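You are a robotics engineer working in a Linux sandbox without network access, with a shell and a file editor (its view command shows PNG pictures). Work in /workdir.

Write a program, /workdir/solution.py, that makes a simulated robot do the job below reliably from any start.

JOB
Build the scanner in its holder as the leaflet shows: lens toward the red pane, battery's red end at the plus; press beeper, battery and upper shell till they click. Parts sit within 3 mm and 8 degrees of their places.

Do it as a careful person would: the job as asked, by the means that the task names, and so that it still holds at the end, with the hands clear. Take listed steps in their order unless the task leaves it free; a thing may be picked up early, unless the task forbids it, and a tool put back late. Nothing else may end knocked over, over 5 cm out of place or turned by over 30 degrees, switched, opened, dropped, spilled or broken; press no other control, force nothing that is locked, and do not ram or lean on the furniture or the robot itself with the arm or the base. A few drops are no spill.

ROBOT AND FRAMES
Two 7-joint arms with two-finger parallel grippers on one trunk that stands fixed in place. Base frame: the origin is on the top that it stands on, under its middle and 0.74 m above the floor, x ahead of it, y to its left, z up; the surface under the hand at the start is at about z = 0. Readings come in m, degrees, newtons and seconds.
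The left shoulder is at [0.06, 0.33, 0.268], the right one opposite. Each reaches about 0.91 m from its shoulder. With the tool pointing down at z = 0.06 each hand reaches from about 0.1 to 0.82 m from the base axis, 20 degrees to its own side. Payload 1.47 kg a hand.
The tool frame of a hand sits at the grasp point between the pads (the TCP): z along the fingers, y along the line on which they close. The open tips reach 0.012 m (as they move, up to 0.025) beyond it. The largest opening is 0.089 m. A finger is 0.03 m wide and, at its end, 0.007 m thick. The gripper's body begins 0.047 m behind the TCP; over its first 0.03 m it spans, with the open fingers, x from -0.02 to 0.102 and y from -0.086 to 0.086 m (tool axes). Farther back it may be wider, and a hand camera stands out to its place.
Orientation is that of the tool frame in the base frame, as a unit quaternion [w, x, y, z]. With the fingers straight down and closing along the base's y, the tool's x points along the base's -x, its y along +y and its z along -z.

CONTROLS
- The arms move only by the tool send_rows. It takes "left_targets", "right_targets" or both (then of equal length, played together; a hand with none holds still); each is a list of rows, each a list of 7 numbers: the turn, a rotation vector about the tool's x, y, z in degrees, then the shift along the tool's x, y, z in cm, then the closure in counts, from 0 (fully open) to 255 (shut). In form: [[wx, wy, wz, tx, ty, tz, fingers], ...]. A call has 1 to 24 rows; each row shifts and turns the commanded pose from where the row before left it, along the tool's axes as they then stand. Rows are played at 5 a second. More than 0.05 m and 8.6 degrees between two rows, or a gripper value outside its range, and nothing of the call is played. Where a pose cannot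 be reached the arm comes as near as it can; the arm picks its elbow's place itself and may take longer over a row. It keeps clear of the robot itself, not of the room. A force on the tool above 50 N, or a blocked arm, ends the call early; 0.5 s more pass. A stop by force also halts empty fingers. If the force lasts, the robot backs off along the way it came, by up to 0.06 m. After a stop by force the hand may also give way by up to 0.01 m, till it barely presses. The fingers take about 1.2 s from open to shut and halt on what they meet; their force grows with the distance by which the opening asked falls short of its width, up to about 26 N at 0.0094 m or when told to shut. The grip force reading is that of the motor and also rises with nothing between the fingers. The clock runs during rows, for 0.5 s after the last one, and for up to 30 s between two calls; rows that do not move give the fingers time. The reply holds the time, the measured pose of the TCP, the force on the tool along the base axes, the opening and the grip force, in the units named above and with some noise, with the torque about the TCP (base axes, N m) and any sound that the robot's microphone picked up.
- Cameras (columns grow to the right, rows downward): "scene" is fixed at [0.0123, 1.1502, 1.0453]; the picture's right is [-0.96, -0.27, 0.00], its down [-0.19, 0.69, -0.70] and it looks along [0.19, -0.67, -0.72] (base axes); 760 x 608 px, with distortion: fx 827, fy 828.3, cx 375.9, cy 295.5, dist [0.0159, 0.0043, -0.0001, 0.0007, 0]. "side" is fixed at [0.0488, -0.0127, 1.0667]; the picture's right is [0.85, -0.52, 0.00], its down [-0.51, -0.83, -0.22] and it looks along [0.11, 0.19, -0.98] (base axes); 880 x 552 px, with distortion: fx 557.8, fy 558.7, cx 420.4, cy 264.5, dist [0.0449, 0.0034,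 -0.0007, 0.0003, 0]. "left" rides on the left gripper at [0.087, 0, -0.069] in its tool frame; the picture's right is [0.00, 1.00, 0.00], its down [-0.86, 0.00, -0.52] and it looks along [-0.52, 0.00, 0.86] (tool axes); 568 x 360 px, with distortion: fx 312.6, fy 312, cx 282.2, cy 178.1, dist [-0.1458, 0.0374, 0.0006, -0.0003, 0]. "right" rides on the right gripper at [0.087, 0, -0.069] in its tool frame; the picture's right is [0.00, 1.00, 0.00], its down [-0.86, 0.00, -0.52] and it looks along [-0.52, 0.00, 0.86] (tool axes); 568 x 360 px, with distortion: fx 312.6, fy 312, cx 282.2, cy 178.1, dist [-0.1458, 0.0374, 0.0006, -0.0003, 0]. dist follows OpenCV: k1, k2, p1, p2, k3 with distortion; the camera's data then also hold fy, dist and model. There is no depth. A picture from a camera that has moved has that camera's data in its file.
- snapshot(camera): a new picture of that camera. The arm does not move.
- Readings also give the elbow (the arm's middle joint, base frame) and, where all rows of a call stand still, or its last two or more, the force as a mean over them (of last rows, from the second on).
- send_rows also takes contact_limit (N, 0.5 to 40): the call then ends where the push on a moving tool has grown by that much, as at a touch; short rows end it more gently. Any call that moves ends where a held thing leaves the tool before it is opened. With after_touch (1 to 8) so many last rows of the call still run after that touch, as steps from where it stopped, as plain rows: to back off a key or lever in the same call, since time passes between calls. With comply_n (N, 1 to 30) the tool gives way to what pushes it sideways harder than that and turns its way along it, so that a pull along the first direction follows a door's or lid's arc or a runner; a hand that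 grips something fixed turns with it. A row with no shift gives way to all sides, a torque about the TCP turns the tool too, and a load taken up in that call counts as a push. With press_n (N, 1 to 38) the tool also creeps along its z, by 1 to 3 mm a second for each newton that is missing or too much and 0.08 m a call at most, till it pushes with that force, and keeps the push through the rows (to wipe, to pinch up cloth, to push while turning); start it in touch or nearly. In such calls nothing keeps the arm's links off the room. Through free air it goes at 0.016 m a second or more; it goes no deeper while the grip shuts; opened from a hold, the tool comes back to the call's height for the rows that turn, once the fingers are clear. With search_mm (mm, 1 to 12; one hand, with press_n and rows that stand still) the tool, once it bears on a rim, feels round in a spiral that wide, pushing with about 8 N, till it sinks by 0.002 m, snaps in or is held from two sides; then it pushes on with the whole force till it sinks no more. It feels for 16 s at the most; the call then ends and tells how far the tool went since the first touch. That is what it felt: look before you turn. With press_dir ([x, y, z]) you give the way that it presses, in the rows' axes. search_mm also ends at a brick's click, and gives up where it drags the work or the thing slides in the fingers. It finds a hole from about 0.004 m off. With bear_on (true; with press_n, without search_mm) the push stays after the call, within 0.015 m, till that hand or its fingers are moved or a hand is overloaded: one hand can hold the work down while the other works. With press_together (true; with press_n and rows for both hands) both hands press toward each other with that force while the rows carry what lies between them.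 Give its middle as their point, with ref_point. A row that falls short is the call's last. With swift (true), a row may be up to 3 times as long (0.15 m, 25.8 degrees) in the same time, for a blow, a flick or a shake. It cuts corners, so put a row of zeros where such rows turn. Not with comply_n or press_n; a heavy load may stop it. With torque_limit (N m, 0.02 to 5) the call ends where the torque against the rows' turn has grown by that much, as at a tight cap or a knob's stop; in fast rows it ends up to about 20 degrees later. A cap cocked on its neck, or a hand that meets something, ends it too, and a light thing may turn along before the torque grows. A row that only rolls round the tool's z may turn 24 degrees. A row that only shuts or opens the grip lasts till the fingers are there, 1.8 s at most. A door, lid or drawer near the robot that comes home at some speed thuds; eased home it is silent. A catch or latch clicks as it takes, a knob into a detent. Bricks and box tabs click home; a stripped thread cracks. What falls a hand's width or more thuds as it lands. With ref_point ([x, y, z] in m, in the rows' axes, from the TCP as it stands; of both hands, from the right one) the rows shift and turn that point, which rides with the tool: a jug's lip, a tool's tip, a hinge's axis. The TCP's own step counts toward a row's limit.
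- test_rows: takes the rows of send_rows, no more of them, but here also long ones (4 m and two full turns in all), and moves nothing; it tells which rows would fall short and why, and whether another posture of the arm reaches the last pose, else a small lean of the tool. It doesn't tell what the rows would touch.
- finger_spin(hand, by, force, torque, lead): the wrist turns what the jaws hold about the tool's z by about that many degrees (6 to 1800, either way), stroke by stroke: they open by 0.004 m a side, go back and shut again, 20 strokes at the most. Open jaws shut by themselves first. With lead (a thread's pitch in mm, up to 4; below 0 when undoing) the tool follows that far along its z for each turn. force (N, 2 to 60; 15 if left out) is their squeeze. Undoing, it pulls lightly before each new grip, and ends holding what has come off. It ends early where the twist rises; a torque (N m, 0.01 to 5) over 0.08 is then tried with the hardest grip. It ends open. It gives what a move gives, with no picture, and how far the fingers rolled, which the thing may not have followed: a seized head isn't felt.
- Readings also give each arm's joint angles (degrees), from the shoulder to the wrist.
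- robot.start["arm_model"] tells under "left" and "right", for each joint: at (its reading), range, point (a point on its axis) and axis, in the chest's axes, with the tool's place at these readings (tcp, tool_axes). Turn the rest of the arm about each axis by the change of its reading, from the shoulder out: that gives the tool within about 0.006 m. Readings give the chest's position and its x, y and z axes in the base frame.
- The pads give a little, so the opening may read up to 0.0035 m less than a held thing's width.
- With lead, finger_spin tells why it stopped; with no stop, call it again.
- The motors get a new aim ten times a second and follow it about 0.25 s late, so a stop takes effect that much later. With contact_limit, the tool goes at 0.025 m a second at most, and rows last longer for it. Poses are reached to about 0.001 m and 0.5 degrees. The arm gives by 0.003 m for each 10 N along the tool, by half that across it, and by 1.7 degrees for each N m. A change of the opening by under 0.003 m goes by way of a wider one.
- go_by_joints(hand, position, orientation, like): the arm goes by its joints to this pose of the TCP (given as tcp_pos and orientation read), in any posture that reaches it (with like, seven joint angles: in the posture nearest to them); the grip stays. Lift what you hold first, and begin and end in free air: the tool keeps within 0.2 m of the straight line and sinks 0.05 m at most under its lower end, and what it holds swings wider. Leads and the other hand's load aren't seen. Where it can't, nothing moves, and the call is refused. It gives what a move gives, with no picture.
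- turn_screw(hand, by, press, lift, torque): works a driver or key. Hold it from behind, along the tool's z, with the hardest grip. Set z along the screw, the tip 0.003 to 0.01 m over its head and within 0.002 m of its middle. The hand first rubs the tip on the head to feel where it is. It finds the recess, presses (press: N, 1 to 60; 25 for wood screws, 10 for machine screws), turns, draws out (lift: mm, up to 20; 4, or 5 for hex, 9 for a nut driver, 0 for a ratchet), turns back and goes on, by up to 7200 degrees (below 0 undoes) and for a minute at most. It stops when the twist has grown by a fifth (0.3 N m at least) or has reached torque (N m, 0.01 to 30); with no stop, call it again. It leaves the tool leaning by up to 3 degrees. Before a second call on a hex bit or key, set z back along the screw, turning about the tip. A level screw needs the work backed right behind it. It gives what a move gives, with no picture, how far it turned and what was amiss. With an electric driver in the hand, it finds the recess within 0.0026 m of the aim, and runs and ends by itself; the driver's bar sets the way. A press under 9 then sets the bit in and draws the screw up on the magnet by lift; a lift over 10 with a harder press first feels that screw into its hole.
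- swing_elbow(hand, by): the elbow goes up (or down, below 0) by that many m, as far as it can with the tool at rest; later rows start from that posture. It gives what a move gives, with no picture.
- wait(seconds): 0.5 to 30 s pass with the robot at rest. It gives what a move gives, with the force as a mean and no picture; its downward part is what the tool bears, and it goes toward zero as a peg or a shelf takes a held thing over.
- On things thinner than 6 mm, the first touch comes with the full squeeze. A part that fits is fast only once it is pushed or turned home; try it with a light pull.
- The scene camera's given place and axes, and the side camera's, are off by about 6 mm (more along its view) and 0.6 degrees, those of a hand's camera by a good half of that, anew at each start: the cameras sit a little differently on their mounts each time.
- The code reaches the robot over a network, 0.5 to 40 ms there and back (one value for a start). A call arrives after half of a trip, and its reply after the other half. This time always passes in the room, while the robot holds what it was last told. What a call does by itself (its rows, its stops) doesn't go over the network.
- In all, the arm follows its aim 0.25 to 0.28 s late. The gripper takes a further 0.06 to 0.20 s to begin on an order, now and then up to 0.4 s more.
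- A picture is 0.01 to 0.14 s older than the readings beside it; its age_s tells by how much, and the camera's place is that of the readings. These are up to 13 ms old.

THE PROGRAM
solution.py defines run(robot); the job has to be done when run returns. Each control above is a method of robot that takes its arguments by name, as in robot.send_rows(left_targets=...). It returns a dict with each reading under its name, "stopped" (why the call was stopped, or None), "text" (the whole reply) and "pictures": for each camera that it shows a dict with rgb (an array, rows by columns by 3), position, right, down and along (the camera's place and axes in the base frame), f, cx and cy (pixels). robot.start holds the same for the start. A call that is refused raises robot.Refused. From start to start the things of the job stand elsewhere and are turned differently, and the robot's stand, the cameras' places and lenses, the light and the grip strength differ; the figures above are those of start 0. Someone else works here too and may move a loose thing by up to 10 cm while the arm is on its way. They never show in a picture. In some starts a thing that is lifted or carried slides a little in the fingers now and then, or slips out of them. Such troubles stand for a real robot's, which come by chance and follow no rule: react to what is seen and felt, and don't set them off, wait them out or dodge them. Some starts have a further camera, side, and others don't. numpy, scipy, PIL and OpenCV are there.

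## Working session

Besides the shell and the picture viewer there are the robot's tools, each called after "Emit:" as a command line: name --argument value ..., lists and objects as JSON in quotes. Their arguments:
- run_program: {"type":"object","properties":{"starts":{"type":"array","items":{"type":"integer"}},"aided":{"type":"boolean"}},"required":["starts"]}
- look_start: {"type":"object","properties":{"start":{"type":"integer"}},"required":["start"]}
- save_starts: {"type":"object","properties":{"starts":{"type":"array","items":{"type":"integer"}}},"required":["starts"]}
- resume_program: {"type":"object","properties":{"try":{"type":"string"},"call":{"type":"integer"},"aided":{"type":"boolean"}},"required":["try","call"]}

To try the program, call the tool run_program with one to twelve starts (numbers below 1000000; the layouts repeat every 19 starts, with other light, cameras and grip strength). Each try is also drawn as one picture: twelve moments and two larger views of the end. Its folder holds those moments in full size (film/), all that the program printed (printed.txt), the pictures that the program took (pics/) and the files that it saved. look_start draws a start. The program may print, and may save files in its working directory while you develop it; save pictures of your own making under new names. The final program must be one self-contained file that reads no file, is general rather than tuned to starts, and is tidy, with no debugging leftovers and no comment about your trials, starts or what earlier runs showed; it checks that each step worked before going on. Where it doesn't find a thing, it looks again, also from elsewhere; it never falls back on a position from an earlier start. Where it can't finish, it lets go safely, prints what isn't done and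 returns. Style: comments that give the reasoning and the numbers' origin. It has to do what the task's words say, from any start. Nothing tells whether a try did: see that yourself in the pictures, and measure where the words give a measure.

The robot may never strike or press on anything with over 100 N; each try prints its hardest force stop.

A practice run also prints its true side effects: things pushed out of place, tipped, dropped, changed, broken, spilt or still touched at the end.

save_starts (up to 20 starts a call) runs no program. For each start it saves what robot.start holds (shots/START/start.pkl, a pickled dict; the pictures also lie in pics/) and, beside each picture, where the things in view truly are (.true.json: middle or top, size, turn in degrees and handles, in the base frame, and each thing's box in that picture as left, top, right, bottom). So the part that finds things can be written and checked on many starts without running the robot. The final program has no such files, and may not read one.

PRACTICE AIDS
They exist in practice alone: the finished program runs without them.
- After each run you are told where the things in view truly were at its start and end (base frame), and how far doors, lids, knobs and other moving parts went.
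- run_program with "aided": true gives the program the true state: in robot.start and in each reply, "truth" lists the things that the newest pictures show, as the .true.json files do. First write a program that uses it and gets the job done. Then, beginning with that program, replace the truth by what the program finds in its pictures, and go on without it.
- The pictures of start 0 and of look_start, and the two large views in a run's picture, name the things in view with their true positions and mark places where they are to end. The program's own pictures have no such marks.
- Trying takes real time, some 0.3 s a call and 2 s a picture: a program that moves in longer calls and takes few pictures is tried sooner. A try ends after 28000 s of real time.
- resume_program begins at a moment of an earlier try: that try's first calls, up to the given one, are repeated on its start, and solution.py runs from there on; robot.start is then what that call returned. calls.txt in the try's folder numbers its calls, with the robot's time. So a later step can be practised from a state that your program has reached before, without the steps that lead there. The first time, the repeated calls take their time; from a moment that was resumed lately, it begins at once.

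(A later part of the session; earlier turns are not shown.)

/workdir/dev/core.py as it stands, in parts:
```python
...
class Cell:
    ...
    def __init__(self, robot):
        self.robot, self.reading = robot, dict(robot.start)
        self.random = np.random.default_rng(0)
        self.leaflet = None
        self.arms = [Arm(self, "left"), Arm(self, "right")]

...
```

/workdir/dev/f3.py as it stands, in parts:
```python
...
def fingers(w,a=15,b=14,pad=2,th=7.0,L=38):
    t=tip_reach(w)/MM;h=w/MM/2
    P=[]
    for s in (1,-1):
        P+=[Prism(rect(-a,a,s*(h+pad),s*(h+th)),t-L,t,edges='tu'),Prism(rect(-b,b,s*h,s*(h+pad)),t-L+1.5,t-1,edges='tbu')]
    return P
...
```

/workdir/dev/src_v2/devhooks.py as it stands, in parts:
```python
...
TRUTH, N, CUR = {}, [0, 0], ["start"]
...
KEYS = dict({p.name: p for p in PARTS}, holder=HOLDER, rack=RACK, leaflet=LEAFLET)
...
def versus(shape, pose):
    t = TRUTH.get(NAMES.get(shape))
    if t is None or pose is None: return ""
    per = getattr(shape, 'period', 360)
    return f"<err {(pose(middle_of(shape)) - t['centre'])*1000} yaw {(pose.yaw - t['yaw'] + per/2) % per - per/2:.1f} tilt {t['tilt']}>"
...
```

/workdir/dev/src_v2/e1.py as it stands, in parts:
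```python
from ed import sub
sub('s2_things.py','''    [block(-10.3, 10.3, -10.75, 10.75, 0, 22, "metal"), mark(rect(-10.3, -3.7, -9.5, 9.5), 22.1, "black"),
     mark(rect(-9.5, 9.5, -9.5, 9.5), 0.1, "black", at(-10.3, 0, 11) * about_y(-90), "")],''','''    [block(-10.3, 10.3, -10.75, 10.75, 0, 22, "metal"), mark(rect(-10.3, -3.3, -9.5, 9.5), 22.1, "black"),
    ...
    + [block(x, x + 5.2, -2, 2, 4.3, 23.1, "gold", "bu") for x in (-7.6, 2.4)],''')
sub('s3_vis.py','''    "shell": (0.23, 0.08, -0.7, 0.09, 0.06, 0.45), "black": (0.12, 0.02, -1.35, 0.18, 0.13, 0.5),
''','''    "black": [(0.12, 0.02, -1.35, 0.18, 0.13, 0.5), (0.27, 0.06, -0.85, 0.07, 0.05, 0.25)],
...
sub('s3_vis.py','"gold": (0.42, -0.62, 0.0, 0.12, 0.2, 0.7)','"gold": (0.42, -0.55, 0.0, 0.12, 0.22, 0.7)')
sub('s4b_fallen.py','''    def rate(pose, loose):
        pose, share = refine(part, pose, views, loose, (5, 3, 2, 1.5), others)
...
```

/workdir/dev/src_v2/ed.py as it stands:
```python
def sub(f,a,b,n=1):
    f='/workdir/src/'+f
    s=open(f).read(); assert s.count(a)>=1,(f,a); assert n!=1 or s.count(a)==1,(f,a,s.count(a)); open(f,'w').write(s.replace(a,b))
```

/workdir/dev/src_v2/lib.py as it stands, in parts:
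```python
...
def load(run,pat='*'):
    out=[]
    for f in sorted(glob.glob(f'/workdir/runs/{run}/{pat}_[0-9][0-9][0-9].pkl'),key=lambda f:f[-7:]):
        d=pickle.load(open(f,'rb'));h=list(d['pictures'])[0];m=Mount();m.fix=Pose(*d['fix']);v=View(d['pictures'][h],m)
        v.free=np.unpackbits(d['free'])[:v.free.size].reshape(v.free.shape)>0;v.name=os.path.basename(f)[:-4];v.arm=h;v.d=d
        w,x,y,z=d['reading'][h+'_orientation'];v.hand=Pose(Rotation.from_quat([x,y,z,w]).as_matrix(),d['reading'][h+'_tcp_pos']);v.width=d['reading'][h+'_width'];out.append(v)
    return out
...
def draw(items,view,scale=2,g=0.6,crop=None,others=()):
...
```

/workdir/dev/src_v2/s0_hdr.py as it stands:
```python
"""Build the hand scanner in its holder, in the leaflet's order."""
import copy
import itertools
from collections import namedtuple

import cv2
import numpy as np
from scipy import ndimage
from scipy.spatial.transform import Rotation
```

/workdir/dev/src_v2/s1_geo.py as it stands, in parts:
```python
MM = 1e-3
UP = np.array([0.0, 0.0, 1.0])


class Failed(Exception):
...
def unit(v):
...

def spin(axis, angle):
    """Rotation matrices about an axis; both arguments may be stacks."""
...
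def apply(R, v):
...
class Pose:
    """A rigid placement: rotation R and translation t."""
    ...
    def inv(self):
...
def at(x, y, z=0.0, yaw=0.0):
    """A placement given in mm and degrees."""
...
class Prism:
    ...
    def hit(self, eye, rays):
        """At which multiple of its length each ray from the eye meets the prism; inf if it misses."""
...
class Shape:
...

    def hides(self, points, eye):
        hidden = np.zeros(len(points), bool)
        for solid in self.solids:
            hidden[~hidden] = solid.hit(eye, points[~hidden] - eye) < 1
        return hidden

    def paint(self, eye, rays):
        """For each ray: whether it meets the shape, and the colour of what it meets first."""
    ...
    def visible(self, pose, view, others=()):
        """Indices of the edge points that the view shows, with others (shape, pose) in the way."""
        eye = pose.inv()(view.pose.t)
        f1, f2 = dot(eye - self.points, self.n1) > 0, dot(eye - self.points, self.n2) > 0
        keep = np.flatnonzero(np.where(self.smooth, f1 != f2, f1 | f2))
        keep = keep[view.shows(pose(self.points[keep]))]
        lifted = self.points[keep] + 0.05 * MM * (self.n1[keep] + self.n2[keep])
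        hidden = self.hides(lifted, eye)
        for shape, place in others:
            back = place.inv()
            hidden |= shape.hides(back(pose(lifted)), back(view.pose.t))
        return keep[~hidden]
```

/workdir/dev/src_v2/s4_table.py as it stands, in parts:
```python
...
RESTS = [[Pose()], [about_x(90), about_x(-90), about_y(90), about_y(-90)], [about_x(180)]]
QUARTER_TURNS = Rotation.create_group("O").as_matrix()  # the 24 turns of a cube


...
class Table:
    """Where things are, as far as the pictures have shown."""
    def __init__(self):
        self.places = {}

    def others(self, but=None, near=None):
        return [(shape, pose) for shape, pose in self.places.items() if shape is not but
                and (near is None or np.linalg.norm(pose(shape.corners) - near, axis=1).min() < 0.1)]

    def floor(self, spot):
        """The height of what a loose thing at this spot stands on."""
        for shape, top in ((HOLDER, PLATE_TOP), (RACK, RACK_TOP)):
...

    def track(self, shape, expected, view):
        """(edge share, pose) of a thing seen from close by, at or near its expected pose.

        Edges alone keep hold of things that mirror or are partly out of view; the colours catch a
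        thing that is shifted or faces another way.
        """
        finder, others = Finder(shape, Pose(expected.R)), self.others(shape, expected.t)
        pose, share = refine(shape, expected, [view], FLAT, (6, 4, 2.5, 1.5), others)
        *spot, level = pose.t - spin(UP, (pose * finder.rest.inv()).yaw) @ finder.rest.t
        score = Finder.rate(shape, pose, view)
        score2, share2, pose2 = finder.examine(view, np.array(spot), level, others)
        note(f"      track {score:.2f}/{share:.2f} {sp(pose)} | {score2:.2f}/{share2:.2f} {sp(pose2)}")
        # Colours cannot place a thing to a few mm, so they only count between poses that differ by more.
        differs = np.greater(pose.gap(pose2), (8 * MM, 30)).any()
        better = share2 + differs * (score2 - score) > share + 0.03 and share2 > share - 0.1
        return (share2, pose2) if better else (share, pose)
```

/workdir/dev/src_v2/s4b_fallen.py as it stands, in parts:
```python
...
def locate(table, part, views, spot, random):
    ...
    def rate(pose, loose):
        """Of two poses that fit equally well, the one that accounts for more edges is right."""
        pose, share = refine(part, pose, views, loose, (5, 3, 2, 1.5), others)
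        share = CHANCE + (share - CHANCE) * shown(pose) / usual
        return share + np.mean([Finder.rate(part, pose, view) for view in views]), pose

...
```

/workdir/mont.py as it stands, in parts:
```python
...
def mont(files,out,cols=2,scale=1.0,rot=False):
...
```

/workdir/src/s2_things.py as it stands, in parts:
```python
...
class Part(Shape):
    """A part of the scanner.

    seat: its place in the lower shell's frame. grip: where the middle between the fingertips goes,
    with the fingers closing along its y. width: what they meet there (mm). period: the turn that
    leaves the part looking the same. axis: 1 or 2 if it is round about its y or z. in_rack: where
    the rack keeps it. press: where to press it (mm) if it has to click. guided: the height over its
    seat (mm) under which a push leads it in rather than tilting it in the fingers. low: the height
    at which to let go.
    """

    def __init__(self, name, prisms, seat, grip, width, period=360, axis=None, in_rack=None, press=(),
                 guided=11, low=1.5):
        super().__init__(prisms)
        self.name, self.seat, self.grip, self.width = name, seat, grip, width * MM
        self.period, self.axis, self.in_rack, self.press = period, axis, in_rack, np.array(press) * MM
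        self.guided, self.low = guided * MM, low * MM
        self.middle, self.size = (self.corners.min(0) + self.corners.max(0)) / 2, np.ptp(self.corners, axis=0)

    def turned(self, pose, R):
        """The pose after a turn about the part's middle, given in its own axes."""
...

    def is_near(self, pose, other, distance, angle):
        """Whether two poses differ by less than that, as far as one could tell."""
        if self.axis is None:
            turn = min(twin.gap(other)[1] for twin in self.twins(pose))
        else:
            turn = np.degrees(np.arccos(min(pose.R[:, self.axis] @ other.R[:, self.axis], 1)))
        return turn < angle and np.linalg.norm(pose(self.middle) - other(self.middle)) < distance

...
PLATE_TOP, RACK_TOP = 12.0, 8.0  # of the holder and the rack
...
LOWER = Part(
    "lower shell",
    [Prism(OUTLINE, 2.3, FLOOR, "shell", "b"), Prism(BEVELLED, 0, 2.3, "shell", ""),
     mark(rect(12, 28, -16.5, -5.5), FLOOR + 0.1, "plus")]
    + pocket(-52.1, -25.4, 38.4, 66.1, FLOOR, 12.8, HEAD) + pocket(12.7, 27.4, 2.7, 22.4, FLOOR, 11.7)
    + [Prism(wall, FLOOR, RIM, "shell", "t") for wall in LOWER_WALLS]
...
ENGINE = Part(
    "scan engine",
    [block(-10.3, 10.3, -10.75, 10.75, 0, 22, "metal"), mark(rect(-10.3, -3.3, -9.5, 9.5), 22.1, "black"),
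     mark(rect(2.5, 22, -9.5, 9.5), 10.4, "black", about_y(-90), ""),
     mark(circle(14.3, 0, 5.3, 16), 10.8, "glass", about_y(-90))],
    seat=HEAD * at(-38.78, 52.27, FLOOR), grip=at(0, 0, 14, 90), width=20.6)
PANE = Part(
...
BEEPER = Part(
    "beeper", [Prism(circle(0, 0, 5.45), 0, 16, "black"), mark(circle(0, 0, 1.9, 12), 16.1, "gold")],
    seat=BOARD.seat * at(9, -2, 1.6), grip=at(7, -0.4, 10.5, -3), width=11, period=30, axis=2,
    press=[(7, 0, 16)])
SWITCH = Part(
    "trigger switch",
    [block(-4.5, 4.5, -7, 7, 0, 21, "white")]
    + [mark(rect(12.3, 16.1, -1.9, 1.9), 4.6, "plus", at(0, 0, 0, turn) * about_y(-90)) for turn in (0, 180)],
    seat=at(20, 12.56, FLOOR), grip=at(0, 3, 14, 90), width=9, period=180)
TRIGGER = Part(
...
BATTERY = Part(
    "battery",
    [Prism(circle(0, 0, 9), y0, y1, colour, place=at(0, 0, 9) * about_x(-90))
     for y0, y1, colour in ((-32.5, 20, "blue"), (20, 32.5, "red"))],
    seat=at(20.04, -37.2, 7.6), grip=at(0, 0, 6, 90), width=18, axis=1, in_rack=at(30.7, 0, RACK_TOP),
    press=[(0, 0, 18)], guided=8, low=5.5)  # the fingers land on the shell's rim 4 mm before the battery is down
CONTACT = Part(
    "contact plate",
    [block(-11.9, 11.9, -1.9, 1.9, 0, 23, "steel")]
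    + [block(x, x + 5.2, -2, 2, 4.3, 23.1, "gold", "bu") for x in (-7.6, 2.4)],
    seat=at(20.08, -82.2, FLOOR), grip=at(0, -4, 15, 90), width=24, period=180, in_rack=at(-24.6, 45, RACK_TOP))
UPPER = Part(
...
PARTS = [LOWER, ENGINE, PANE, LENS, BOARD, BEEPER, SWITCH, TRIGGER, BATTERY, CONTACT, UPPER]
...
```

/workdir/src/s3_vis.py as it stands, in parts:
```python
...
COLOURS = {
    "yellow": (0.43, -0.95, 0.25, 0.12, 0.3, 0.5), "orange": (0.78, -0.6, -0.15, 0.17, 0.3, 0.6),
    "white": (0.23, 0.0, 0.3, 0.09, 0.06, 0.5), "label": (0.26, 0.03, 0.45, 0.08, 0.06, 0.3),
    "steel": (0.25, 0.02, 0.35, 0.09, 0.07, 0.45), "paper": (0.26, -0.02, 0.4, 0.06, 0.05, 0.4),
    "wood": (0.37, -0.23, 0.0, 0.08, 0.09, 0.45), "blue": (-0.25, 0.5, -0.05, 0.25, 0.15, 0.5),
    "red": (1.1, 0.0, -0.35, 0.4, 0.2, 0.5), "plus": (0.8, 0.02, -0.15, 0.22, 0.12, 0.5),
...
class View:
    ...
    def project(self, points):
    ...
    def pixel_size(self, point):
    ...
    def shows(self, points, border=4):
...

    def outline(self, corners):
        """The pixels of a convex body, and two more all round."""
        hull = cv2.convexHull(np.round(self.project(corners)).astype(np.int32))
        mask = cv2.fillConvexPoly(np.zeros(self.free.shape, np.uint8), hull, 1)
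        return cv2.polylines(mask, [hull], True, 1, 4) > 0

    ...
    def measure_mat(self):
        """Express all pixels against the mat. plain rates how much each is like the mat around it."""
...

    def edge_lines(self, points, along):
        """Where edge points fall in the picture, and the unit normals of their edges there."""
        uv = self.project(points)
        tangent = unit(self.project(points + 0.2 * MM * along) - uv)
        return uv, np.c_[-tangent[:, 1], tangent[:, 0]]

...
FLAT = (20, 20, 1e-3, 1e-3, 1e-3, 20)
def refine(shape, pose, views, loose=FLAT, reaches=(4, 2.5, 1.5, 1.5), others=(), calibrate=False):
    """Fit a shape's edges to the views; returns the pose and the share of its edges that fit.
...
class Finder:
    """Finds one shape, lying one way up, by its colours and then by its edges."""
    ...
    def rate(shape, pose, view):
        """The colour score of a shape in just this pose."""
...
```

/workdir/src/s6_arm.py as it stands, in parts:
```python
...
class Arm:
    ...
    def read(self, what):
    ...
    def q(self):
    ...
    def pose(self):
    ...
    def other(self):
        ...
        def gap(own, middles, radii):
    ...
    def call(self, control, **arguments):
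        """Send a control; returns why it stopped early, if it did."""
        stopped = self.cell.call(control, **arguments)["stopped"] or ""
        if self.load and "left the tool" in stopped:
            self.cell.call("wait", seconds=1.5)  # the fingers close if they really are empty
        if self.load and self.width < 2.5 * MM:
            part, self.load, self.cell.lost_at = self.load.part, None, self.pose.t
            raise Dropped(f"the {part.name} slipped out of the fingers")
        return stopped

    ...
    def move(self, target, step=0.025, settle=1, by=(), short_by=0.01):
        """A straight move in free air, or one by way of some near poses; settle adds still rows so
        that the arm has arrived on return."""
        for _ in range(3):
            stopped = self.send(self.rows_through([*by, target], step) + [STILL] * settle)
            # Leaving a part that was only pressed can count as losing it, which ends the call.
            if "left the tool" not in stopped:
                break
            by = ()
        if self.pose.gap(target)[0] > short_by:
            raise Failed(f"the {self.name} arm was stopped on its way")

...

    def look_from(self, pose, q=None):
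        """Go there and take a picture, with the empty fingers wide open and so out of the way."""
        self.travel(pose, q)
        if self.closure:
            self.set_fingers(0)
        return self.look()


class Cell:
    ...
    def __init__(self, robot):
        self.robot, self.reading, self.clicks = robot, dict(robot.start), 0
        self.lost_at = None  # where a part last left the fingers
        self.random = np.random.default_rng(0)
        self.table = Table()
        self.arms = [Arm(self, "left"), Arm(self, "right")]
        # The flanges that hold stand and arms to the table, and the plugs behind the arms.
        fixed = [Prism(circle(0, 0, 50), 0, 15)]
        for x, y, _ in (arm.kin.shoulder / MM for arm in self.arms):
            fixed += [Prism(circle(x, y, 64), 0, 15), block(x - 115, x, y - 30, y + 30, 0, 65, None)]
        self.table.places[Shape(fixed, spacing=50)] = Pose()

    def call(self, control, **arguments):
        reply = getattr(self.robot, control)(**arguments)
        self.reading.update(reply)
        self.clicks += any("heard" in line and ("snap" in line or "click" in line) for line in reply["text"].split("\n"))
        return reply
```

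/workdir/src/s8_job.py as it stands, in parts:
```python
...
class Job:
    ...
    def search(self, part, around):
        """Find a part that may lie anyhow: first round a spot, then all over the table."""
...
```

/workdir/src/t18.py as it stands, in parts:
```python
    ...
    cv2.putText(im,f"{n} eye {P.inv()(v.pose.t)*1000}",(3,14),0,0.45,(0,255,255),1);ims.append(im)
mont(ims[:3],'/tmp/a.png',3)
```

```bash
cd /workdir/src; cat > /tmp/e.py <<'EOF'
from ed import sub
import re
# ---- things
sub('s2_things.py', "guided=11, low=1.5):", "guided=9, low=2.5):")
sub('s2_things.py', """    def is_near(self,""", """    def look_alikes(self, pose):
        \"\"\"The poses in which the part fills the same box as in this one, but faces other ways.\"\"\"
        return [self.turned(pose, R) for R in QUARTER_TURNS if abs(abs(R) @ self.size - self.size).max() < 2 * MM]

    def is_near(self,""")
sub('s4_table.py', """QUARTER_TURNS = Rotation.create_group("O").as_matrix()  # the 24 turns of a cube
""", "")
sub('s1_geo.py', """UP = np.array([0.0, 0.0, 1.0])
""", """UP = np.array([0.0, 0.0, 1.0])
QUARTER_TURNS = Rotation.create_group("O").as_matrix()  # the 24 turns of a cube
""") if 'UP = np.array' in open('s1_geo.py').read() else sub('s0_hdr.py', """UP = np.array([0.0, 0.0, 1.0])
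""", """UP = np.array([0.0, 0.0, 1.0])
QUARTER_TURNS = Rotation.create_group("O").as_matrix()  # the 24 turns of a cube
""")
sub('s4_table.py', """        self.places = {}

""", """        self.places = {}
        self.lost = {}  # for each part that has no place, the spot near which it was last

    def lose(self, part, spot):
        self.places.pop(part, None)
        self.lost[part] = np.array(spot)

""")
# ---- arm
sub('s6_arm.py', """            part, self.load, self.cell.lost_at = self.load.part, None, self.pose.t
""", """            part, self.load = self.load.part, None
            self.cell.table.lose(part, self.pose(UP * 0.025))
""")
sub('s6_arm.py', """            # Leaving a part that was only pressed can count as losing it, which ends the call.
            if "left the tool" not in stopped:
                break
""", """            # A move away from something that was pressed first takes the strain off the arm, and it
            # can count as losing that thing, which ends the call.
            if self.pose.gap(target)[0] < 4 * MM or (stopped and "left the tool" not in stopped):
                break
""")
sub('s6_arm.py', """        self.robot, self.reading, self.clicks = robot, dict(robot.start), 0
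        self.lost_at = None  # where a part last left the fingers
""", """        self.robot, self.reading = robot, dict(robot.start)
        self.part, self.clicked = None, set()  # the part being worked on, and those heard to click
""")
sub('s6_arm.py', """        self.clicks += any("heard" in line and ("snap" in line or "click" in line) for line in reply["text"].split("\\n"))
""", """        if re.search("heard.*(snap|click)", reply["text"]):
            self.clicked.add(self.part)
""")
sub('s0_hdr.py', "import itertools\nfrom collections import namedtuple\n", "import itertools\nimport re\nfrom collections import Counter, namedtuple\n")
EOF
python3 - < /tmp/e.py
cat > t20.py <<'EOF'
exec(open('lib.py').read())
# look-alike margins at picks and inspections
note=lambda *a:None
for run in sys.argv[1:]:
  for part in PARTS:
    A=load(run,part.name.replace(' ',''));out=[]
    for v in A:
        if v.d['caller']=='confirm' and part.name in v.d['places']:
            T=Table();T.places={KEYS[n]:Pose(*p) for n,p in v.d['places'].items()};s,p=T.track(part,T.places[part],v);t0=time.time()
            alts=[q for q in part.look_alikes(p) if not part.is_near(q,p,1,30)]
            if alts: out.append(f"{Finder.rate(part,p,v)-max(Finder.rate(part,q,v) for q in alts):.2f}")
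    V=[v for v in A if v.d['caller']=='look_from'][-3:]
    if len(V)==3 and 'lower shell' in V[0].d['places']:
        p=Pose(*V[0].d['places']['lower shell'])*part.seat;p=refine(part,p,V,FLAT,(3,2,1.5))[0];alts=[q for q in part.look_alikes(p) if not part.is_near(q,p,1,30)]
        r=lambda q:np.mean([Finder.rate(part,q,v) for v in V]);t0=time.time()
        if alts: out.append(f"| {r(p)-max(map(r,alts)):.2f} n{len(alts)} {time.time()-t0:.1f}s")
    print(run,part.name,' '.join(out))
EOF
python3 t20.py 031_start19 031_start20 025_start31 025_start33 025_start35 | sort -k2,3
```

```text
025_start31 battery 
031_start20 battery 0.35 0.37 | 0.41 n4 0.4s
025_start35 battery 0.40 0.38
031_start19 battery 0.40 0.41 0.39 0.39 0.32 0.44 0.44 0.43 0.43 0.43 0.43 0.44 0.43 0.43 0.43 0.44 0.44 0.44 0.44 0.44 0.44 0.44 0.42 0.44 | -0.02 n4 0.4s
025_start33 battery 0.41 0.38
025_start33 beeper 0.07 0.04 0.10 0.08
031_start19 beeper 0.08 0.07 | 0.10 n4 0.4s
025_start31 beeper 0.09 0.07 0.08 0.07
025_start35 beeper 0.09 0.07
031_start20 beeper 0.09 0.07 | 0.09 n4 0.4s
025_start31 circuit board 0.13 0.00 0.29 0.26
025_start33 circuit board 0.27 0.08
025_start35 circuit board 0.20 0.22
031_start19 circuit board 0.27 0.21 | 0.25 n3 0.4s
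031_start20 circuit board 0.20 0.21 | 0.20 n3 0.4s
025_start31 contact plate 
025_start33 contact plate 0.09 0.02
025_start35 contact plate 0.12 0.12
031_start19 contact plate 
031_start20 contact plate 0.10 0.09 | 0.15 n6 0.5s
025_start31 lamp lens 0.00 0.00
025_start33 lamp lens 0.00 0.00
025_start35 lamp lens 0.00 0.00
031_start19 lamp lens 0.00 0.00 | 0.00 n2 0.3s
031_start20 lamp lens 0.00 0.00 | 0.00 n2 0.3s
025_start31 lower shell 0.36 0.37
025_start33 lower shell 0.36 0.33
025_start35 lower shell 0.33 0.29
031_start19 lower shell 0.24 0.27 | -0.00 n3 0.5s
031_start20 lower shell 0.41 0.32 | 0.04 n3 0.5s
025_start31 red pane 0.00 0.00
025_start33 red pane 0.00 0.00
025_start35 red pane 0.00 0.00
031_start19 red pane 0.00 0.00 | 0.00 n2 0.3s
031_start20 red pane 0.00 0.00 | 0.00 n2 0.2s
025_start31 scan engine -0.04 0.03
025_start33 scan engine -0.08 -0.02
025_start35 scan engine -0.08 0.04
031_start19 scan engine -0.19 -0.02 | -0.01 n23 1.0s
031_start20 scan engine 0.09 0.10 -0.08 -0.00 | 0.03 n23 1.1s
025_start31 trigger 
031_start20 trigger 0.04 0.04 | 0.05 n7 0.3s
025_start33 trigger 0.07 -0.00 0.07 0.07
025_start35 trigger 0.07 0.07 0.05 0.02 0.04 0.04
031_start19 trigger 0.08 0.06 | 0.07 n7 0.3s
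025_start31 trigger switch 0.01 0.00 0.00 -0.01 0.03 -0.01 -0.02 -0.03 0.00 -0.03 0.00 0.01 -0.02
025_start33 trigger switch -0.02 0.00
025_start35 trigger switch 0.00 0.00
031_start19 trigger switch 0.03 0.00 | 0.02 n2 0.3s
031_start20 trigger switch -0.02 0.00 | 0.02 n2 0.5s
025_start31 upper shell 
025_start33 upper shell 0.28 0.33
025_start35 upper shell 0.43 0.44 0.40 0.47 0.42 0.43 0.43 0.42 0.40 0.41 0.40 0.42
031_start19 upper shell 
031_start20 upper shell 0.38 0.40 0.39 0.42 | 0.18 n3 0.4s/workdir/src/s2_things.py:43: RuntimeWarning: invalid value encountered in arccos
  turn = np.degrees(np.arccos(min(pose.R[:, self.axis] @ other.R[:, self.axis], 1)))
```

```bash
cd /workdir/src; python3 - <<'EOF'
from ed import sub
sub('s2_things.py', "np.arccos(min(pose.R[:, self.axis] @ other.R[:, self.axis], 1))", "np.arccos(np.clip(pose.R[:, self.axis] @ other.R[:, self.axis], -1, 1))")
EOF
cat > t21.py <<'EOF'
exec(open('lib.py').read())
note=lambda *a:None
ims=[];part=ENGINE
for run in sys.argv[1:]:
    A=load(run,part.name.replace(' ',''))
    for v in [v for v in A if v.d['caller']=='confirm' and part.name in v.d['places']][:2]:
            T=Table();T.places={KEYS[n]:Pose(*p) for n,p in v.d['places'].items()};s,p=T.track(part,T.places[part],v)
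            yaws=[Finder.rate(part,p*at(0,0,0,a),v) for a in (0,90,180,270)]
            alts=sorted(((Finder.rate(part,q,v),q) for q in part.look_alikes(p) if q.tilt>30),key=lambda f:-f[0])
            print(run,np.array(yaws),[(round(s,2),(p.inv()*q).R[:,0].round().astype(int).tolist(),(p.inv()*q).R[:,2].round().astype(int).tolist()) for s,q in alts[:2]])
            c=p(part.middle);uv=v.project(c);k=int(22/v.pixel_size(c)/1000)
            row=[(255*(v.rgb[...,::-1]/255.)**0.7).astype(np.uint8),np.uint8(255*np.dstack([v.maps[n] for n in('glass','metal','black')]))]
            ims+=[cv2.resize(cv2.getRectSubPix(r,(2*k,2*k),tuple(map(float,uv))),(150,150),interpolation=cv2.INTER_CUBIC) for r in row]
mont(ims,'/tmp/a.png',8)
EOF
python3 t21.py 031_start19 031_start20 025_start31 025_start33 025_start35 025_start32 025_start34 025_start29
```

```text
031_start19 [ 0.15  0.04 -0.01  0.06] [(0.34, [0, 0, 1], [0, 1, 0]), (0.31, [-1, 0, 0], [0, 1, 0])]
031_start19 [ 0.28  0.08 -0.    0.09] [(0.3, [0, 0, 1], [0, 1, 0]), (0.28, [-1, 0, 0], [0, 0, -1])]
031_start20 [0.54 0.21 0.18 0.2 ] [(0.45, [1, 0, 0], [0, 1, 0]), (0.44, [1, 0, 0], [0, -1, 0])]
031_start20 [0.58 0.25 0.23 0.27] [(0.48, [1, 0, 0], [0, 1, 0]), (0.46, [1, 0, 0], [0, -1, 0])]
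025_start31 [0.46 0.26 0.25 0.31] [(0.5, [0, 0, 1], [-1, 0, 0]), (0.5, [0, 0, 1], [1, 0, 0])]
025_start31 [0.5  0.32 0.42 0.45] [(0.47, [0, -1, 0], [-1, 0, 0]), (0.47, [0, -1, 0], [1, 0, 0])]
025_start33 [0.35 0.19 0.1  0.1 ] [(0.43, [0, 0, 1], [-1, 0, 0]), (0.43, [0, 0, 1], [1, 0, 0])]
025_start33 [0.42 0.25 0.16 0.14] [(0.44, [0, 0, 1], [-1, 0, 0]), (0.44, [0, 0, 1], [0, -1, 0])]
025_start35 [0.3  0.16 0.08 0.1 ] [(0.38, [0, 0, 1], [-1, 0, 0]), (0.38, [0, 0, 1], [1, 0, 0])]
025_start35 [0.43 0.39 0.35 0.29] [(0.36, [0, 0, 1], [-1, 0, 0]), (0.36, [0, 0, 1], [1, 0, 0])]
025_start32 [0.35 0.16 0.06 0.14] [(0.41, [0, 0, 1], [0, 1, 0]), (0.39, [0, 0, 1], [-1, 0, 0])]
025_start32 [0.35 0.17 0.1  0.2 ] [(0.4, [0, 0, 1], [0, 1, 0]), (0.36, [-1, 0, 0], [0, 1, 0])]
025_start34 [0.32 0.13 0.07 0.15] [(0.4, [0, 0, 1], [0, -1, 0]), (0.38, [0, 0, 1], [-1, 0, 0])]
025_start34 [0.39 0.23 0.17 0.23] [(0.41, [0, 0, 1], [0, -1, 0]), (0.38, [0, 0, 1], [0, 1, 0])]
025_start29 [0.38 0.19 0.08 0.15] [(0.41, [0, 0, 1], [-1, 0, 0]), (0.41, [0, 0, 1], [1, 0, 0])]
025_start29 [0.36 0.2  0.16 0.22] [(0.38, [0, 0, 1], [0, 1, 0]), (0.34, [0, 0, 1], [-1, 0, 0])]
```

View /tmp/a.png

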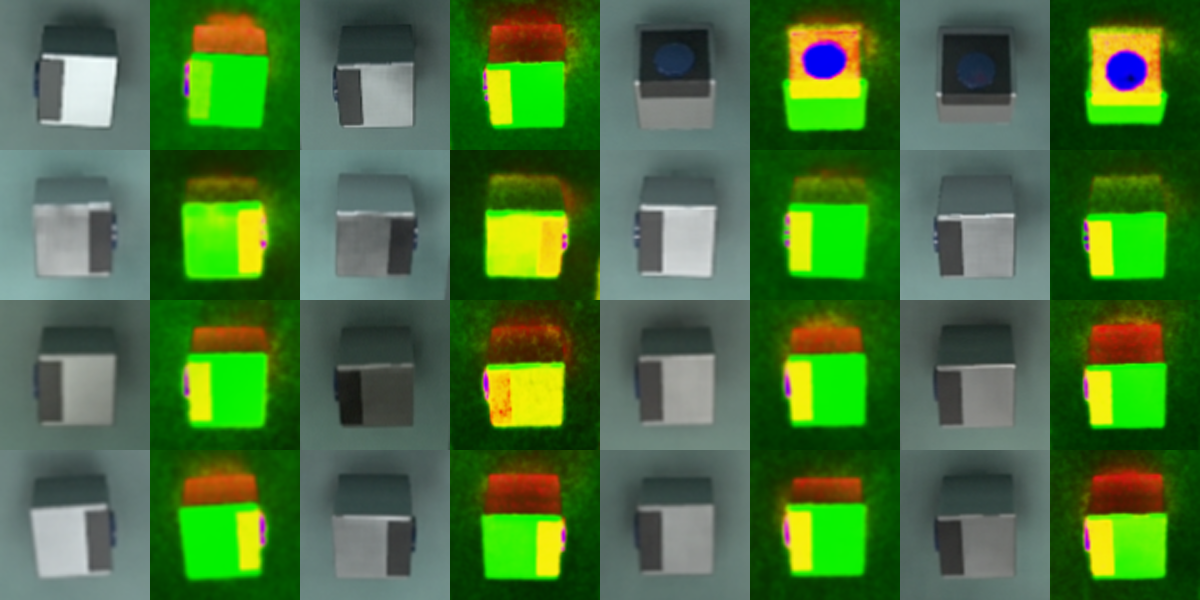

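```bash
cd /workdir/src; cat > /tmp/e.py <<'EOF'
from ed import sub
sub('s1_geo.py', """        hidden = self.hides(lifted, eye)
        for shape, place in others:
            back = place.inv()
            hidden |= shape.hides(back(pose(lifted)), back(view.pose.t))
        return keep[~hidden]
""", """        return keep[~view.is_hidden(pose(lifted), [(self, pose), *others])]
""")
sub('s1_geo.py', """    def hides(self, points, eye):
        hidden = np.zeros(len(points), bool)
        for solid in self.solids:
            hidden[~hidden] = solid.hit(eye, points[~hidden] - eye) < 1
        return hidden

""", "")
sub('s3_vis.py', """    def outline(self, corners):""", """    def is_hidden(self, points, things):
        hidden = np.zeros(len(points), bool)
        for shape, pose in things:
            eye, rays = pose.inv()(self.pose.t), (points - self.pose.t) @ pose.R
            for solid in shape.solids:
                hidden[~hidden] = solid.hit(eye, rays[~hidden]) < 1
        return hidden

    def outline(self, corners):""")
sub('s3_vis.py', """    def edge_lines(self, points, along):""", """    def marks(self, part, pose, others):
        \"\"\"0.7 for each of a part's marks that shows where this pose puts it, -0.3 for each that is missing.

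        A mark is taken against the ground beside it, since mirroring faces may have any brightness.
        \"\"\"
        self.measure_mat()
        total = 0.0
        for normal, *patches in part.cues:
            points = pose(np.array([point for _, point in patches]) * MM)
            facing = pose.R @ normal @ unit(self.pose.t - points[0])
            if facing > 0.2 and self.shows(points).all() and not self.is_hidden(points, others).any():
                seen = np.subtract(*cv2.remap(self.hues, np.float32([self.project(points)]), None, cv2.INTER_LINEAR)[0])
                step = np.subtract(*(np.atleast_2d(COLOURS[colour])[0, :3] for colour, _ in patches))
                total += min(2 * facing, 1) * (np.clip(2 * seen @ step / (step @ step), 0, 1) - 0.3)
        return total

    def edge_lines(self, points, along):""")
sub('s2_things.py', "in_rack=None, press=(),\n                 guided=9, low=2.5):", "cues=(), in_rack=None,\n                 press=(), guided=9, low=2.5):")
sub('s2_things.py', "        self.guided, self.low = guided * MM, low * MM\n", "        self.cues, self.guided, self.low = cues, guided * MM, low * MM\n")
sub('s2_things.py', """    leaves the part looking the same. axis: 1 or 2 if it is round about its y or z. in_rack: where
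    the rack keeps it. press: where to press it (mm) if it has to click. guided: the height over its
    seat (mm) under which a push leads it in rather than tilting it in the fingers. low: the height
    at which to let go.
""", """    leaves the part looking the same. axis: 1 or 2 if it is round about its y or z. cues: the marks
    that tell its faces apart, each as the face's normal and two spots on it with their colours.
    in_rack: where the rack keeps it. press: where to press it (mm) if it has to click. guided: the
    height over its seat (mm) under which a push leads it in rather than tilting it in the fingers.
    low: the height under which it is in, given that the hold is known to a millimetre or so.
""")
sub('s2_things.py', "grip=at(0, 0, 14, 90), width=20.6)", """grip=at(0, 0, 14, 90), width=20.6,
    cues=[(UP, ("black", (-6.8, 0, 22)), ("metal", (1, 0, 22))),
          ((-1, 0, 0), ("glass", (-10.8, 0, 14.3)), ("black", (-10.4, 0, 5.8)))])""")
sub('s2_things.py', "    press=[(7, 0, 16)])", """    cues=[(UP, ("gold", (0, 0, 16)), ("black", (3.8, 0, 16)))], press=[(7, 0, 16)])""")
sub('s2_things.py', "grip=at(0, 3, 14, 90), width=9, period=180)", """grip=at(0, 3, 14, 90), width=9, period=180,
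    cues=[((side, 0, 0), ("plus", (4.5 * side, 0, 14.2)), ("white", (4.5 * side, 0, 18.5))) for side in (1, -1)])""")
sub('s2_things.py', "width=24, period=180, in_rack=at(-24.6, 45, RACK_TOP))", """width=24, period=180, in_rack=at(-24.6, 45, RACK_TOP),
    cues=[((0, side, 0), ("gold", (5, 2 * side, 20.8)), ("steel", (5, 2 * side, 2.2))) for side in (1, -1)])""")
sub('s2_things.py', "    press=[(0, 0, 18)], guided=8, low=5.5)  # the fingers land on the shell's rim 4 mm before the battery is down", """    cues=[(n, ("red", np.add((0, 26, 9), 9 * n)), ("blue", np.add((0, -26, 9), 9 * n)))
          for n in apply(spin([0, 1, 0], np.arange(0.0, 360, 90)), UP)],
    press=[(0, 0, 18)], guided=8, low=5.5)  # the fingers land on the shell's rim 4 mm before the battery is down""")
sub('s4b_fallen.py', "return share + np.mean([Finder.rate(part, pose, view) for view in views]), pose", "looks = [Finder.rate(part, pose, view) + 0.5 * view.marks(part, pose, others) for view in views]\n        return share + np.mean(looks), pose")
sub('s4_table.py', """    def track(self, shape, expected, view):""", """    def faces_otherwise(self, part, pose, views):
        \"\"\"Whether the part's marks show that it is turned or tipped against a pose that its outline fits.\"\"\"
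        others = self.others(part, pose.t)
        own, *rest = (np.mean([view.marks(part, guess, others) for view in views])
                      for guess in [pose, *part.look_alikes(pose)])
        note(f"      marks {own:.2f} {sorted(np.round(rest, 2))[::-1][:5]}")
        return max(rest) > own + 0.3

    def track(self, shape, expected, view):""")
EOF
python3 - < /tmp/e.py
cat > t20.py <<'EOF'
exec(open('lib.py').read())
# look-alike margins at picks and inspections
note=lambda *a:None
for part in (ENGINE,BEEPER,SWITCH,BATTERY,CONTACT):
  print(part.name)
  for run in sys.argv[1:]:
    A=load(run,part.name.replace(' ',''));out=[]
    def margin(p,V,T):
        alts=[q for q in part.look_alikes(p) if not part.is_near(q,p,1,30)];o=T.others(part,p.t)
        r=lambda q:np.mean([v.marks(part,q,o) for v in V])
        return f"{r(p):.2f}/{max(map(r,alts)):.2f}"
    for v in [v for v in A if v.d['caller']=='confirm' and part.name in v.d['places']][:4]:
            T=Table();T.places={KEYS[n]:Pose(*p) for n,p in v.d['places'].items()};s,p=T.track(part,T.places[part],v);out.append(margin(p,[v],T))
    V=[v for v in A if v.d['caller']=='look_from'][-3:]
    if len(V)==3 and 'lower shell' in V[0].d['places']:
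        T=Table();T.places={KEYS[n]:Pose(*p) for n,p in V[0].d['places'].items()}
        p=T.places[LOWER]*part.seat;p=refine(part,p,V,FLAT,(3,2,1.5))[0];out.append('| '+margin(p,V,T))
    if out: print('  ',run,' '.join(out))
EOF
python3 t20.py 031_start19 031_start20 025_start31 025_start33 025_start35 025_start32 025_start34 025_start29 026_start19
```

```text
scan engine
   031_start19 0.70/0.70 0.70/0.70 | 0.70/0.55
   031_start20 1.40/0.70 1.28/0.70 0.70/0.70 0.70/0.70 | 0.80/0.56
   025_start31 0.70/0.70 0.70/0.70
   025_start33 0.70/0.70 0.70/0.70
   025_start35 0.70/0.70 0.70/0.70
   025_start32 0.70/0.70 0.70/0.70
   025_start34 0.70/0.70 0.70/0.70 0.70/0.70 0.70/0.70
   025_start29 0.70/0.70 0.70/0.70
   026_start19 0.70/0.70 0.70/0.70 0.70/0.70 0.70/0.70 | 0.00/0.00
beeper
   031_start19 0.70/0.00 0.70/0.00 | 0.70/0.00
   031_start20 0.70/0.00 0.70/0.00 | 0.70/0.00
   025_start31 0.70/0.00 0.70/0.00 0.70/0.00 0.70/0.00
   025_start33 0.70/0.00 0.57/0.00 0.70/0.00 0.70/0.00
   025_start35 0.70/0.00 0.70/0.00
   025_start34 0.70/0.00 0.70/0.00 0.37/0.00 -0.23/0.00
   026_start19 0.70/0.00 -0.25/0.00 | 0.00/0.00
trigger switch
   031_start19 0.00/0.00 0.00/0.00 | 0.38/-0.10
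   031_start20 0.00/0.00 0.00/0.00 | 0.41/-0.10
   025_start31 0.00/0.00 0.00/0.00 0.15/-0.11 -0.25/-0.24
   025_start33 0.00/0.00 0.00/0.00
   025_start35 0.00/0.00 0.00/0.00
battery
   031_start19 0.70/-0.30 0.70/-0.30 0.70/-0.30 0.70/-0.30 | 0.00/0.00
   031_start20 0.70/-0.30 0.70/-0.30 | 1.05/-0.43
   025_start33 0.70/-0.30 0.70/-0.30
   025_start35 0.70/-0.30 0.70/-0.30
contact plate
   031_start20 0.63/0.00 0.70/0.00 | 0.00/0.23
   025_start33 0.65/0.00 0.70/0.00
   025_start35 0.70/0.00 0.70/0.00
   026_start19 0.68/0.00 0.70/0.00 0.70/-0.27 0.55/-0.16 | 0.00/0.00
```

```bash
cd /workdir/src; cat > /tmp/e.py <<'EOF'
from ed import sub
sub('s3_vis.py', """                total += min(2 * facing, 1) * (np.clip(2 * seen @ step / (step @ step), 0, 1) - 0.3)
""", """                weighed = step * (1, 1, 0.12)  # brightness varies three times as much as hue
                total += min(2 * facing, 1) * (np.clip(2 * seen @ weighed / (step @ weighed), 0, 1) - 0.3)
""")
sub('s2_things.py', """("steel", (5, 2 * side, 2.2)))""", """("steel", (0, 2 * side, 20.8)))""")
EOF
python3 - < /tmp/e.py; python3 t20.py 031_start19 031_start20 025_start31 025_start33 025_start35 025_start32 025_start34 025_start29 026_start19 | tr '\n' ';' | sed 's/   */ /g; s/_start/_/g'; cat t14.py
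```

```text
scan engine; 031_19 0.70/0.01 0.70/0.07 | 0.70/0.11; 031_20 1.40/0.58 1.28/0.70 0.70/0.00 0.70/0.11 | 0.79/0.12; 025_31 0.70/0.00 0.70/0.00; 025_33 0.70/0.00 0.70/0.00; 025_35 0.70/0.00 0.70/0.07; 025_32 0.70/0.00 0.70/0.14; 025_34 0.70/0.00 0.70/0.10 0.70/0.00 0.70/0.01; 025_29 0.70/0.00 0.70/0.19; 026_19 0.70/0.13 0.70/0.32 0.70/0.05 0.70/0.12 | 0.00/0.00;beeper; 031_19 0.70/0.00 0.70/0.00 | 0.70/0.00; 031_20 0.70/0.00 0.70/0.00 | 0.70/0.00; 025_31 0.70/0.00 0.70/0.00 0.70/0.00 0.70/0.00; 025_33 0.70/0.00 0.57/0.00 0.70/0.00 0.70/0.00; 025_35 0.70/0.00 0.70/0.00; 025_34 0.70/0.00 0.70/0.00 0.04/0.00 -0.26/0.00; 026_19 0.70/0.00 -0.25/0.00 | 0.00/0.00;trigger switch; 031_19 0.00/0.00 0.00/0.00 | 0.38/-0.10; 031_20 0.00/0.00 0.00/0.00 | 0.41/-0.10; 025_31 0.00/0.00 0.00/0.00 -0.19/-0.21 -0.24/-0.18; 025_33 0.00/0.00 0.00/0.00; 025_35 0.00/0.00 0.00/0.00;battery; 031_19 0.70/-0.30 0.70/-0.30 0.70/-0.30 0.70/-0.30 | 0.00/0.00; 031_20 0.70/-0.30 0.70/-0.30 | 1.05/-0.43; 025_33 0.70/-0.30 0.70/-0.30; 025_35 0.70/-0.30 0.70/-0.30;contact plate; 031_20 0.63/0.15 0.70/0.08 | 0.47/0.13; 025_33 0.65/0.07 0.70/0.00; 025_35 0.70/0.12 0.70/0.15; 026_19 0.68/0.16 0.70/0.07 0.70/-0.26 0.55/-0.10 | 0.00/0.00;exec(open('lib.py').read())
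# t14.py run:part:pics,... : locate on saved pictures
ims=[]
for arg in sys.argv[1:]:
    run,name,nums=arg.split(':');part=next(p for p in PARTS if name in p.name);nums=[int(a) for a in nums.split(',')]
    views=[v for v in load(run) if int(v.name[-3:]) in nums];d=views[-1].d;TRUTH.update(d['truth'])
    T=Table();T.places.update({KEYS[n]:Pose(*p) for n,p in d['places'].items() if KEYS[n] is not part})
    for v in views: v.expect(T.others())
    t0=time.time();m,pose=locate(T,part,views,np.array(TRUTH[NAMES[part]]['centre'])+.003,np.random.default_rng(0));print(arg,f'{m:.2f}',sp(pose),versus(part,pose),f'{time.time()-t0:.0f}s')
    ims+=[draw([(part,pose)],v,3,crop=(66,66)) for v in views]
mont(ims,'/tmp/a.png',8)
```

```bash
cd /workdir/src; cat > t21.py <<'EOF'
exec(open('lib.py').read())
note=lambda *a:None
ims=[];part=BEEPER
for run in sys.argv[1:]:
    A=load(run,part.name.replace(' ',''))
    for v in [v for v in A if v.d['caller']=='confirm' and part.name in v.d['places']][:4]:
            T=Table();T.places={KEYS[n]:Pose(*p) for n,p in v.d['places'].items()};s,p=T.track(part,T.places[part],v);TRUTH.update(v.d['truth'])
            print(v.name,f"{s:.2f}",versus(part,p),v.marks(part,p,[]));ims.append(draw([(part,p)],v,3,crop=(66,66)))
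mont(ims,'/tmp/a.png',6)
EOF
python3 t21.py 026_start19 025_start34
```

```text
beeper_016 0.89 <err [-0.98 -1.41  0.05] yaw -1.4 tilt 0> 0.7
beeper_017 0.10 <err [88.45 -3.24  0.05] yaw -13.0 tilt 0> -0.2516019938605358
beeper_055 0.88 <err [-1.12 -0.4   0.05] yaw 12.0 tilt 0> 0.7
beeper_056 0.83 <err [-1.37 -0.61  0.05] yaw 6.2 tilt 0> 0.7
beeper_060 0.62 <err [ 0.55 -2.5   2.05] yaw 9.2 tilt 90> 0.039629356043808406
beeper_061 0.50 <err [ 0.84 -3.44  2.05] yaw 10.5 tilt 90> -0.2573098639887052
```

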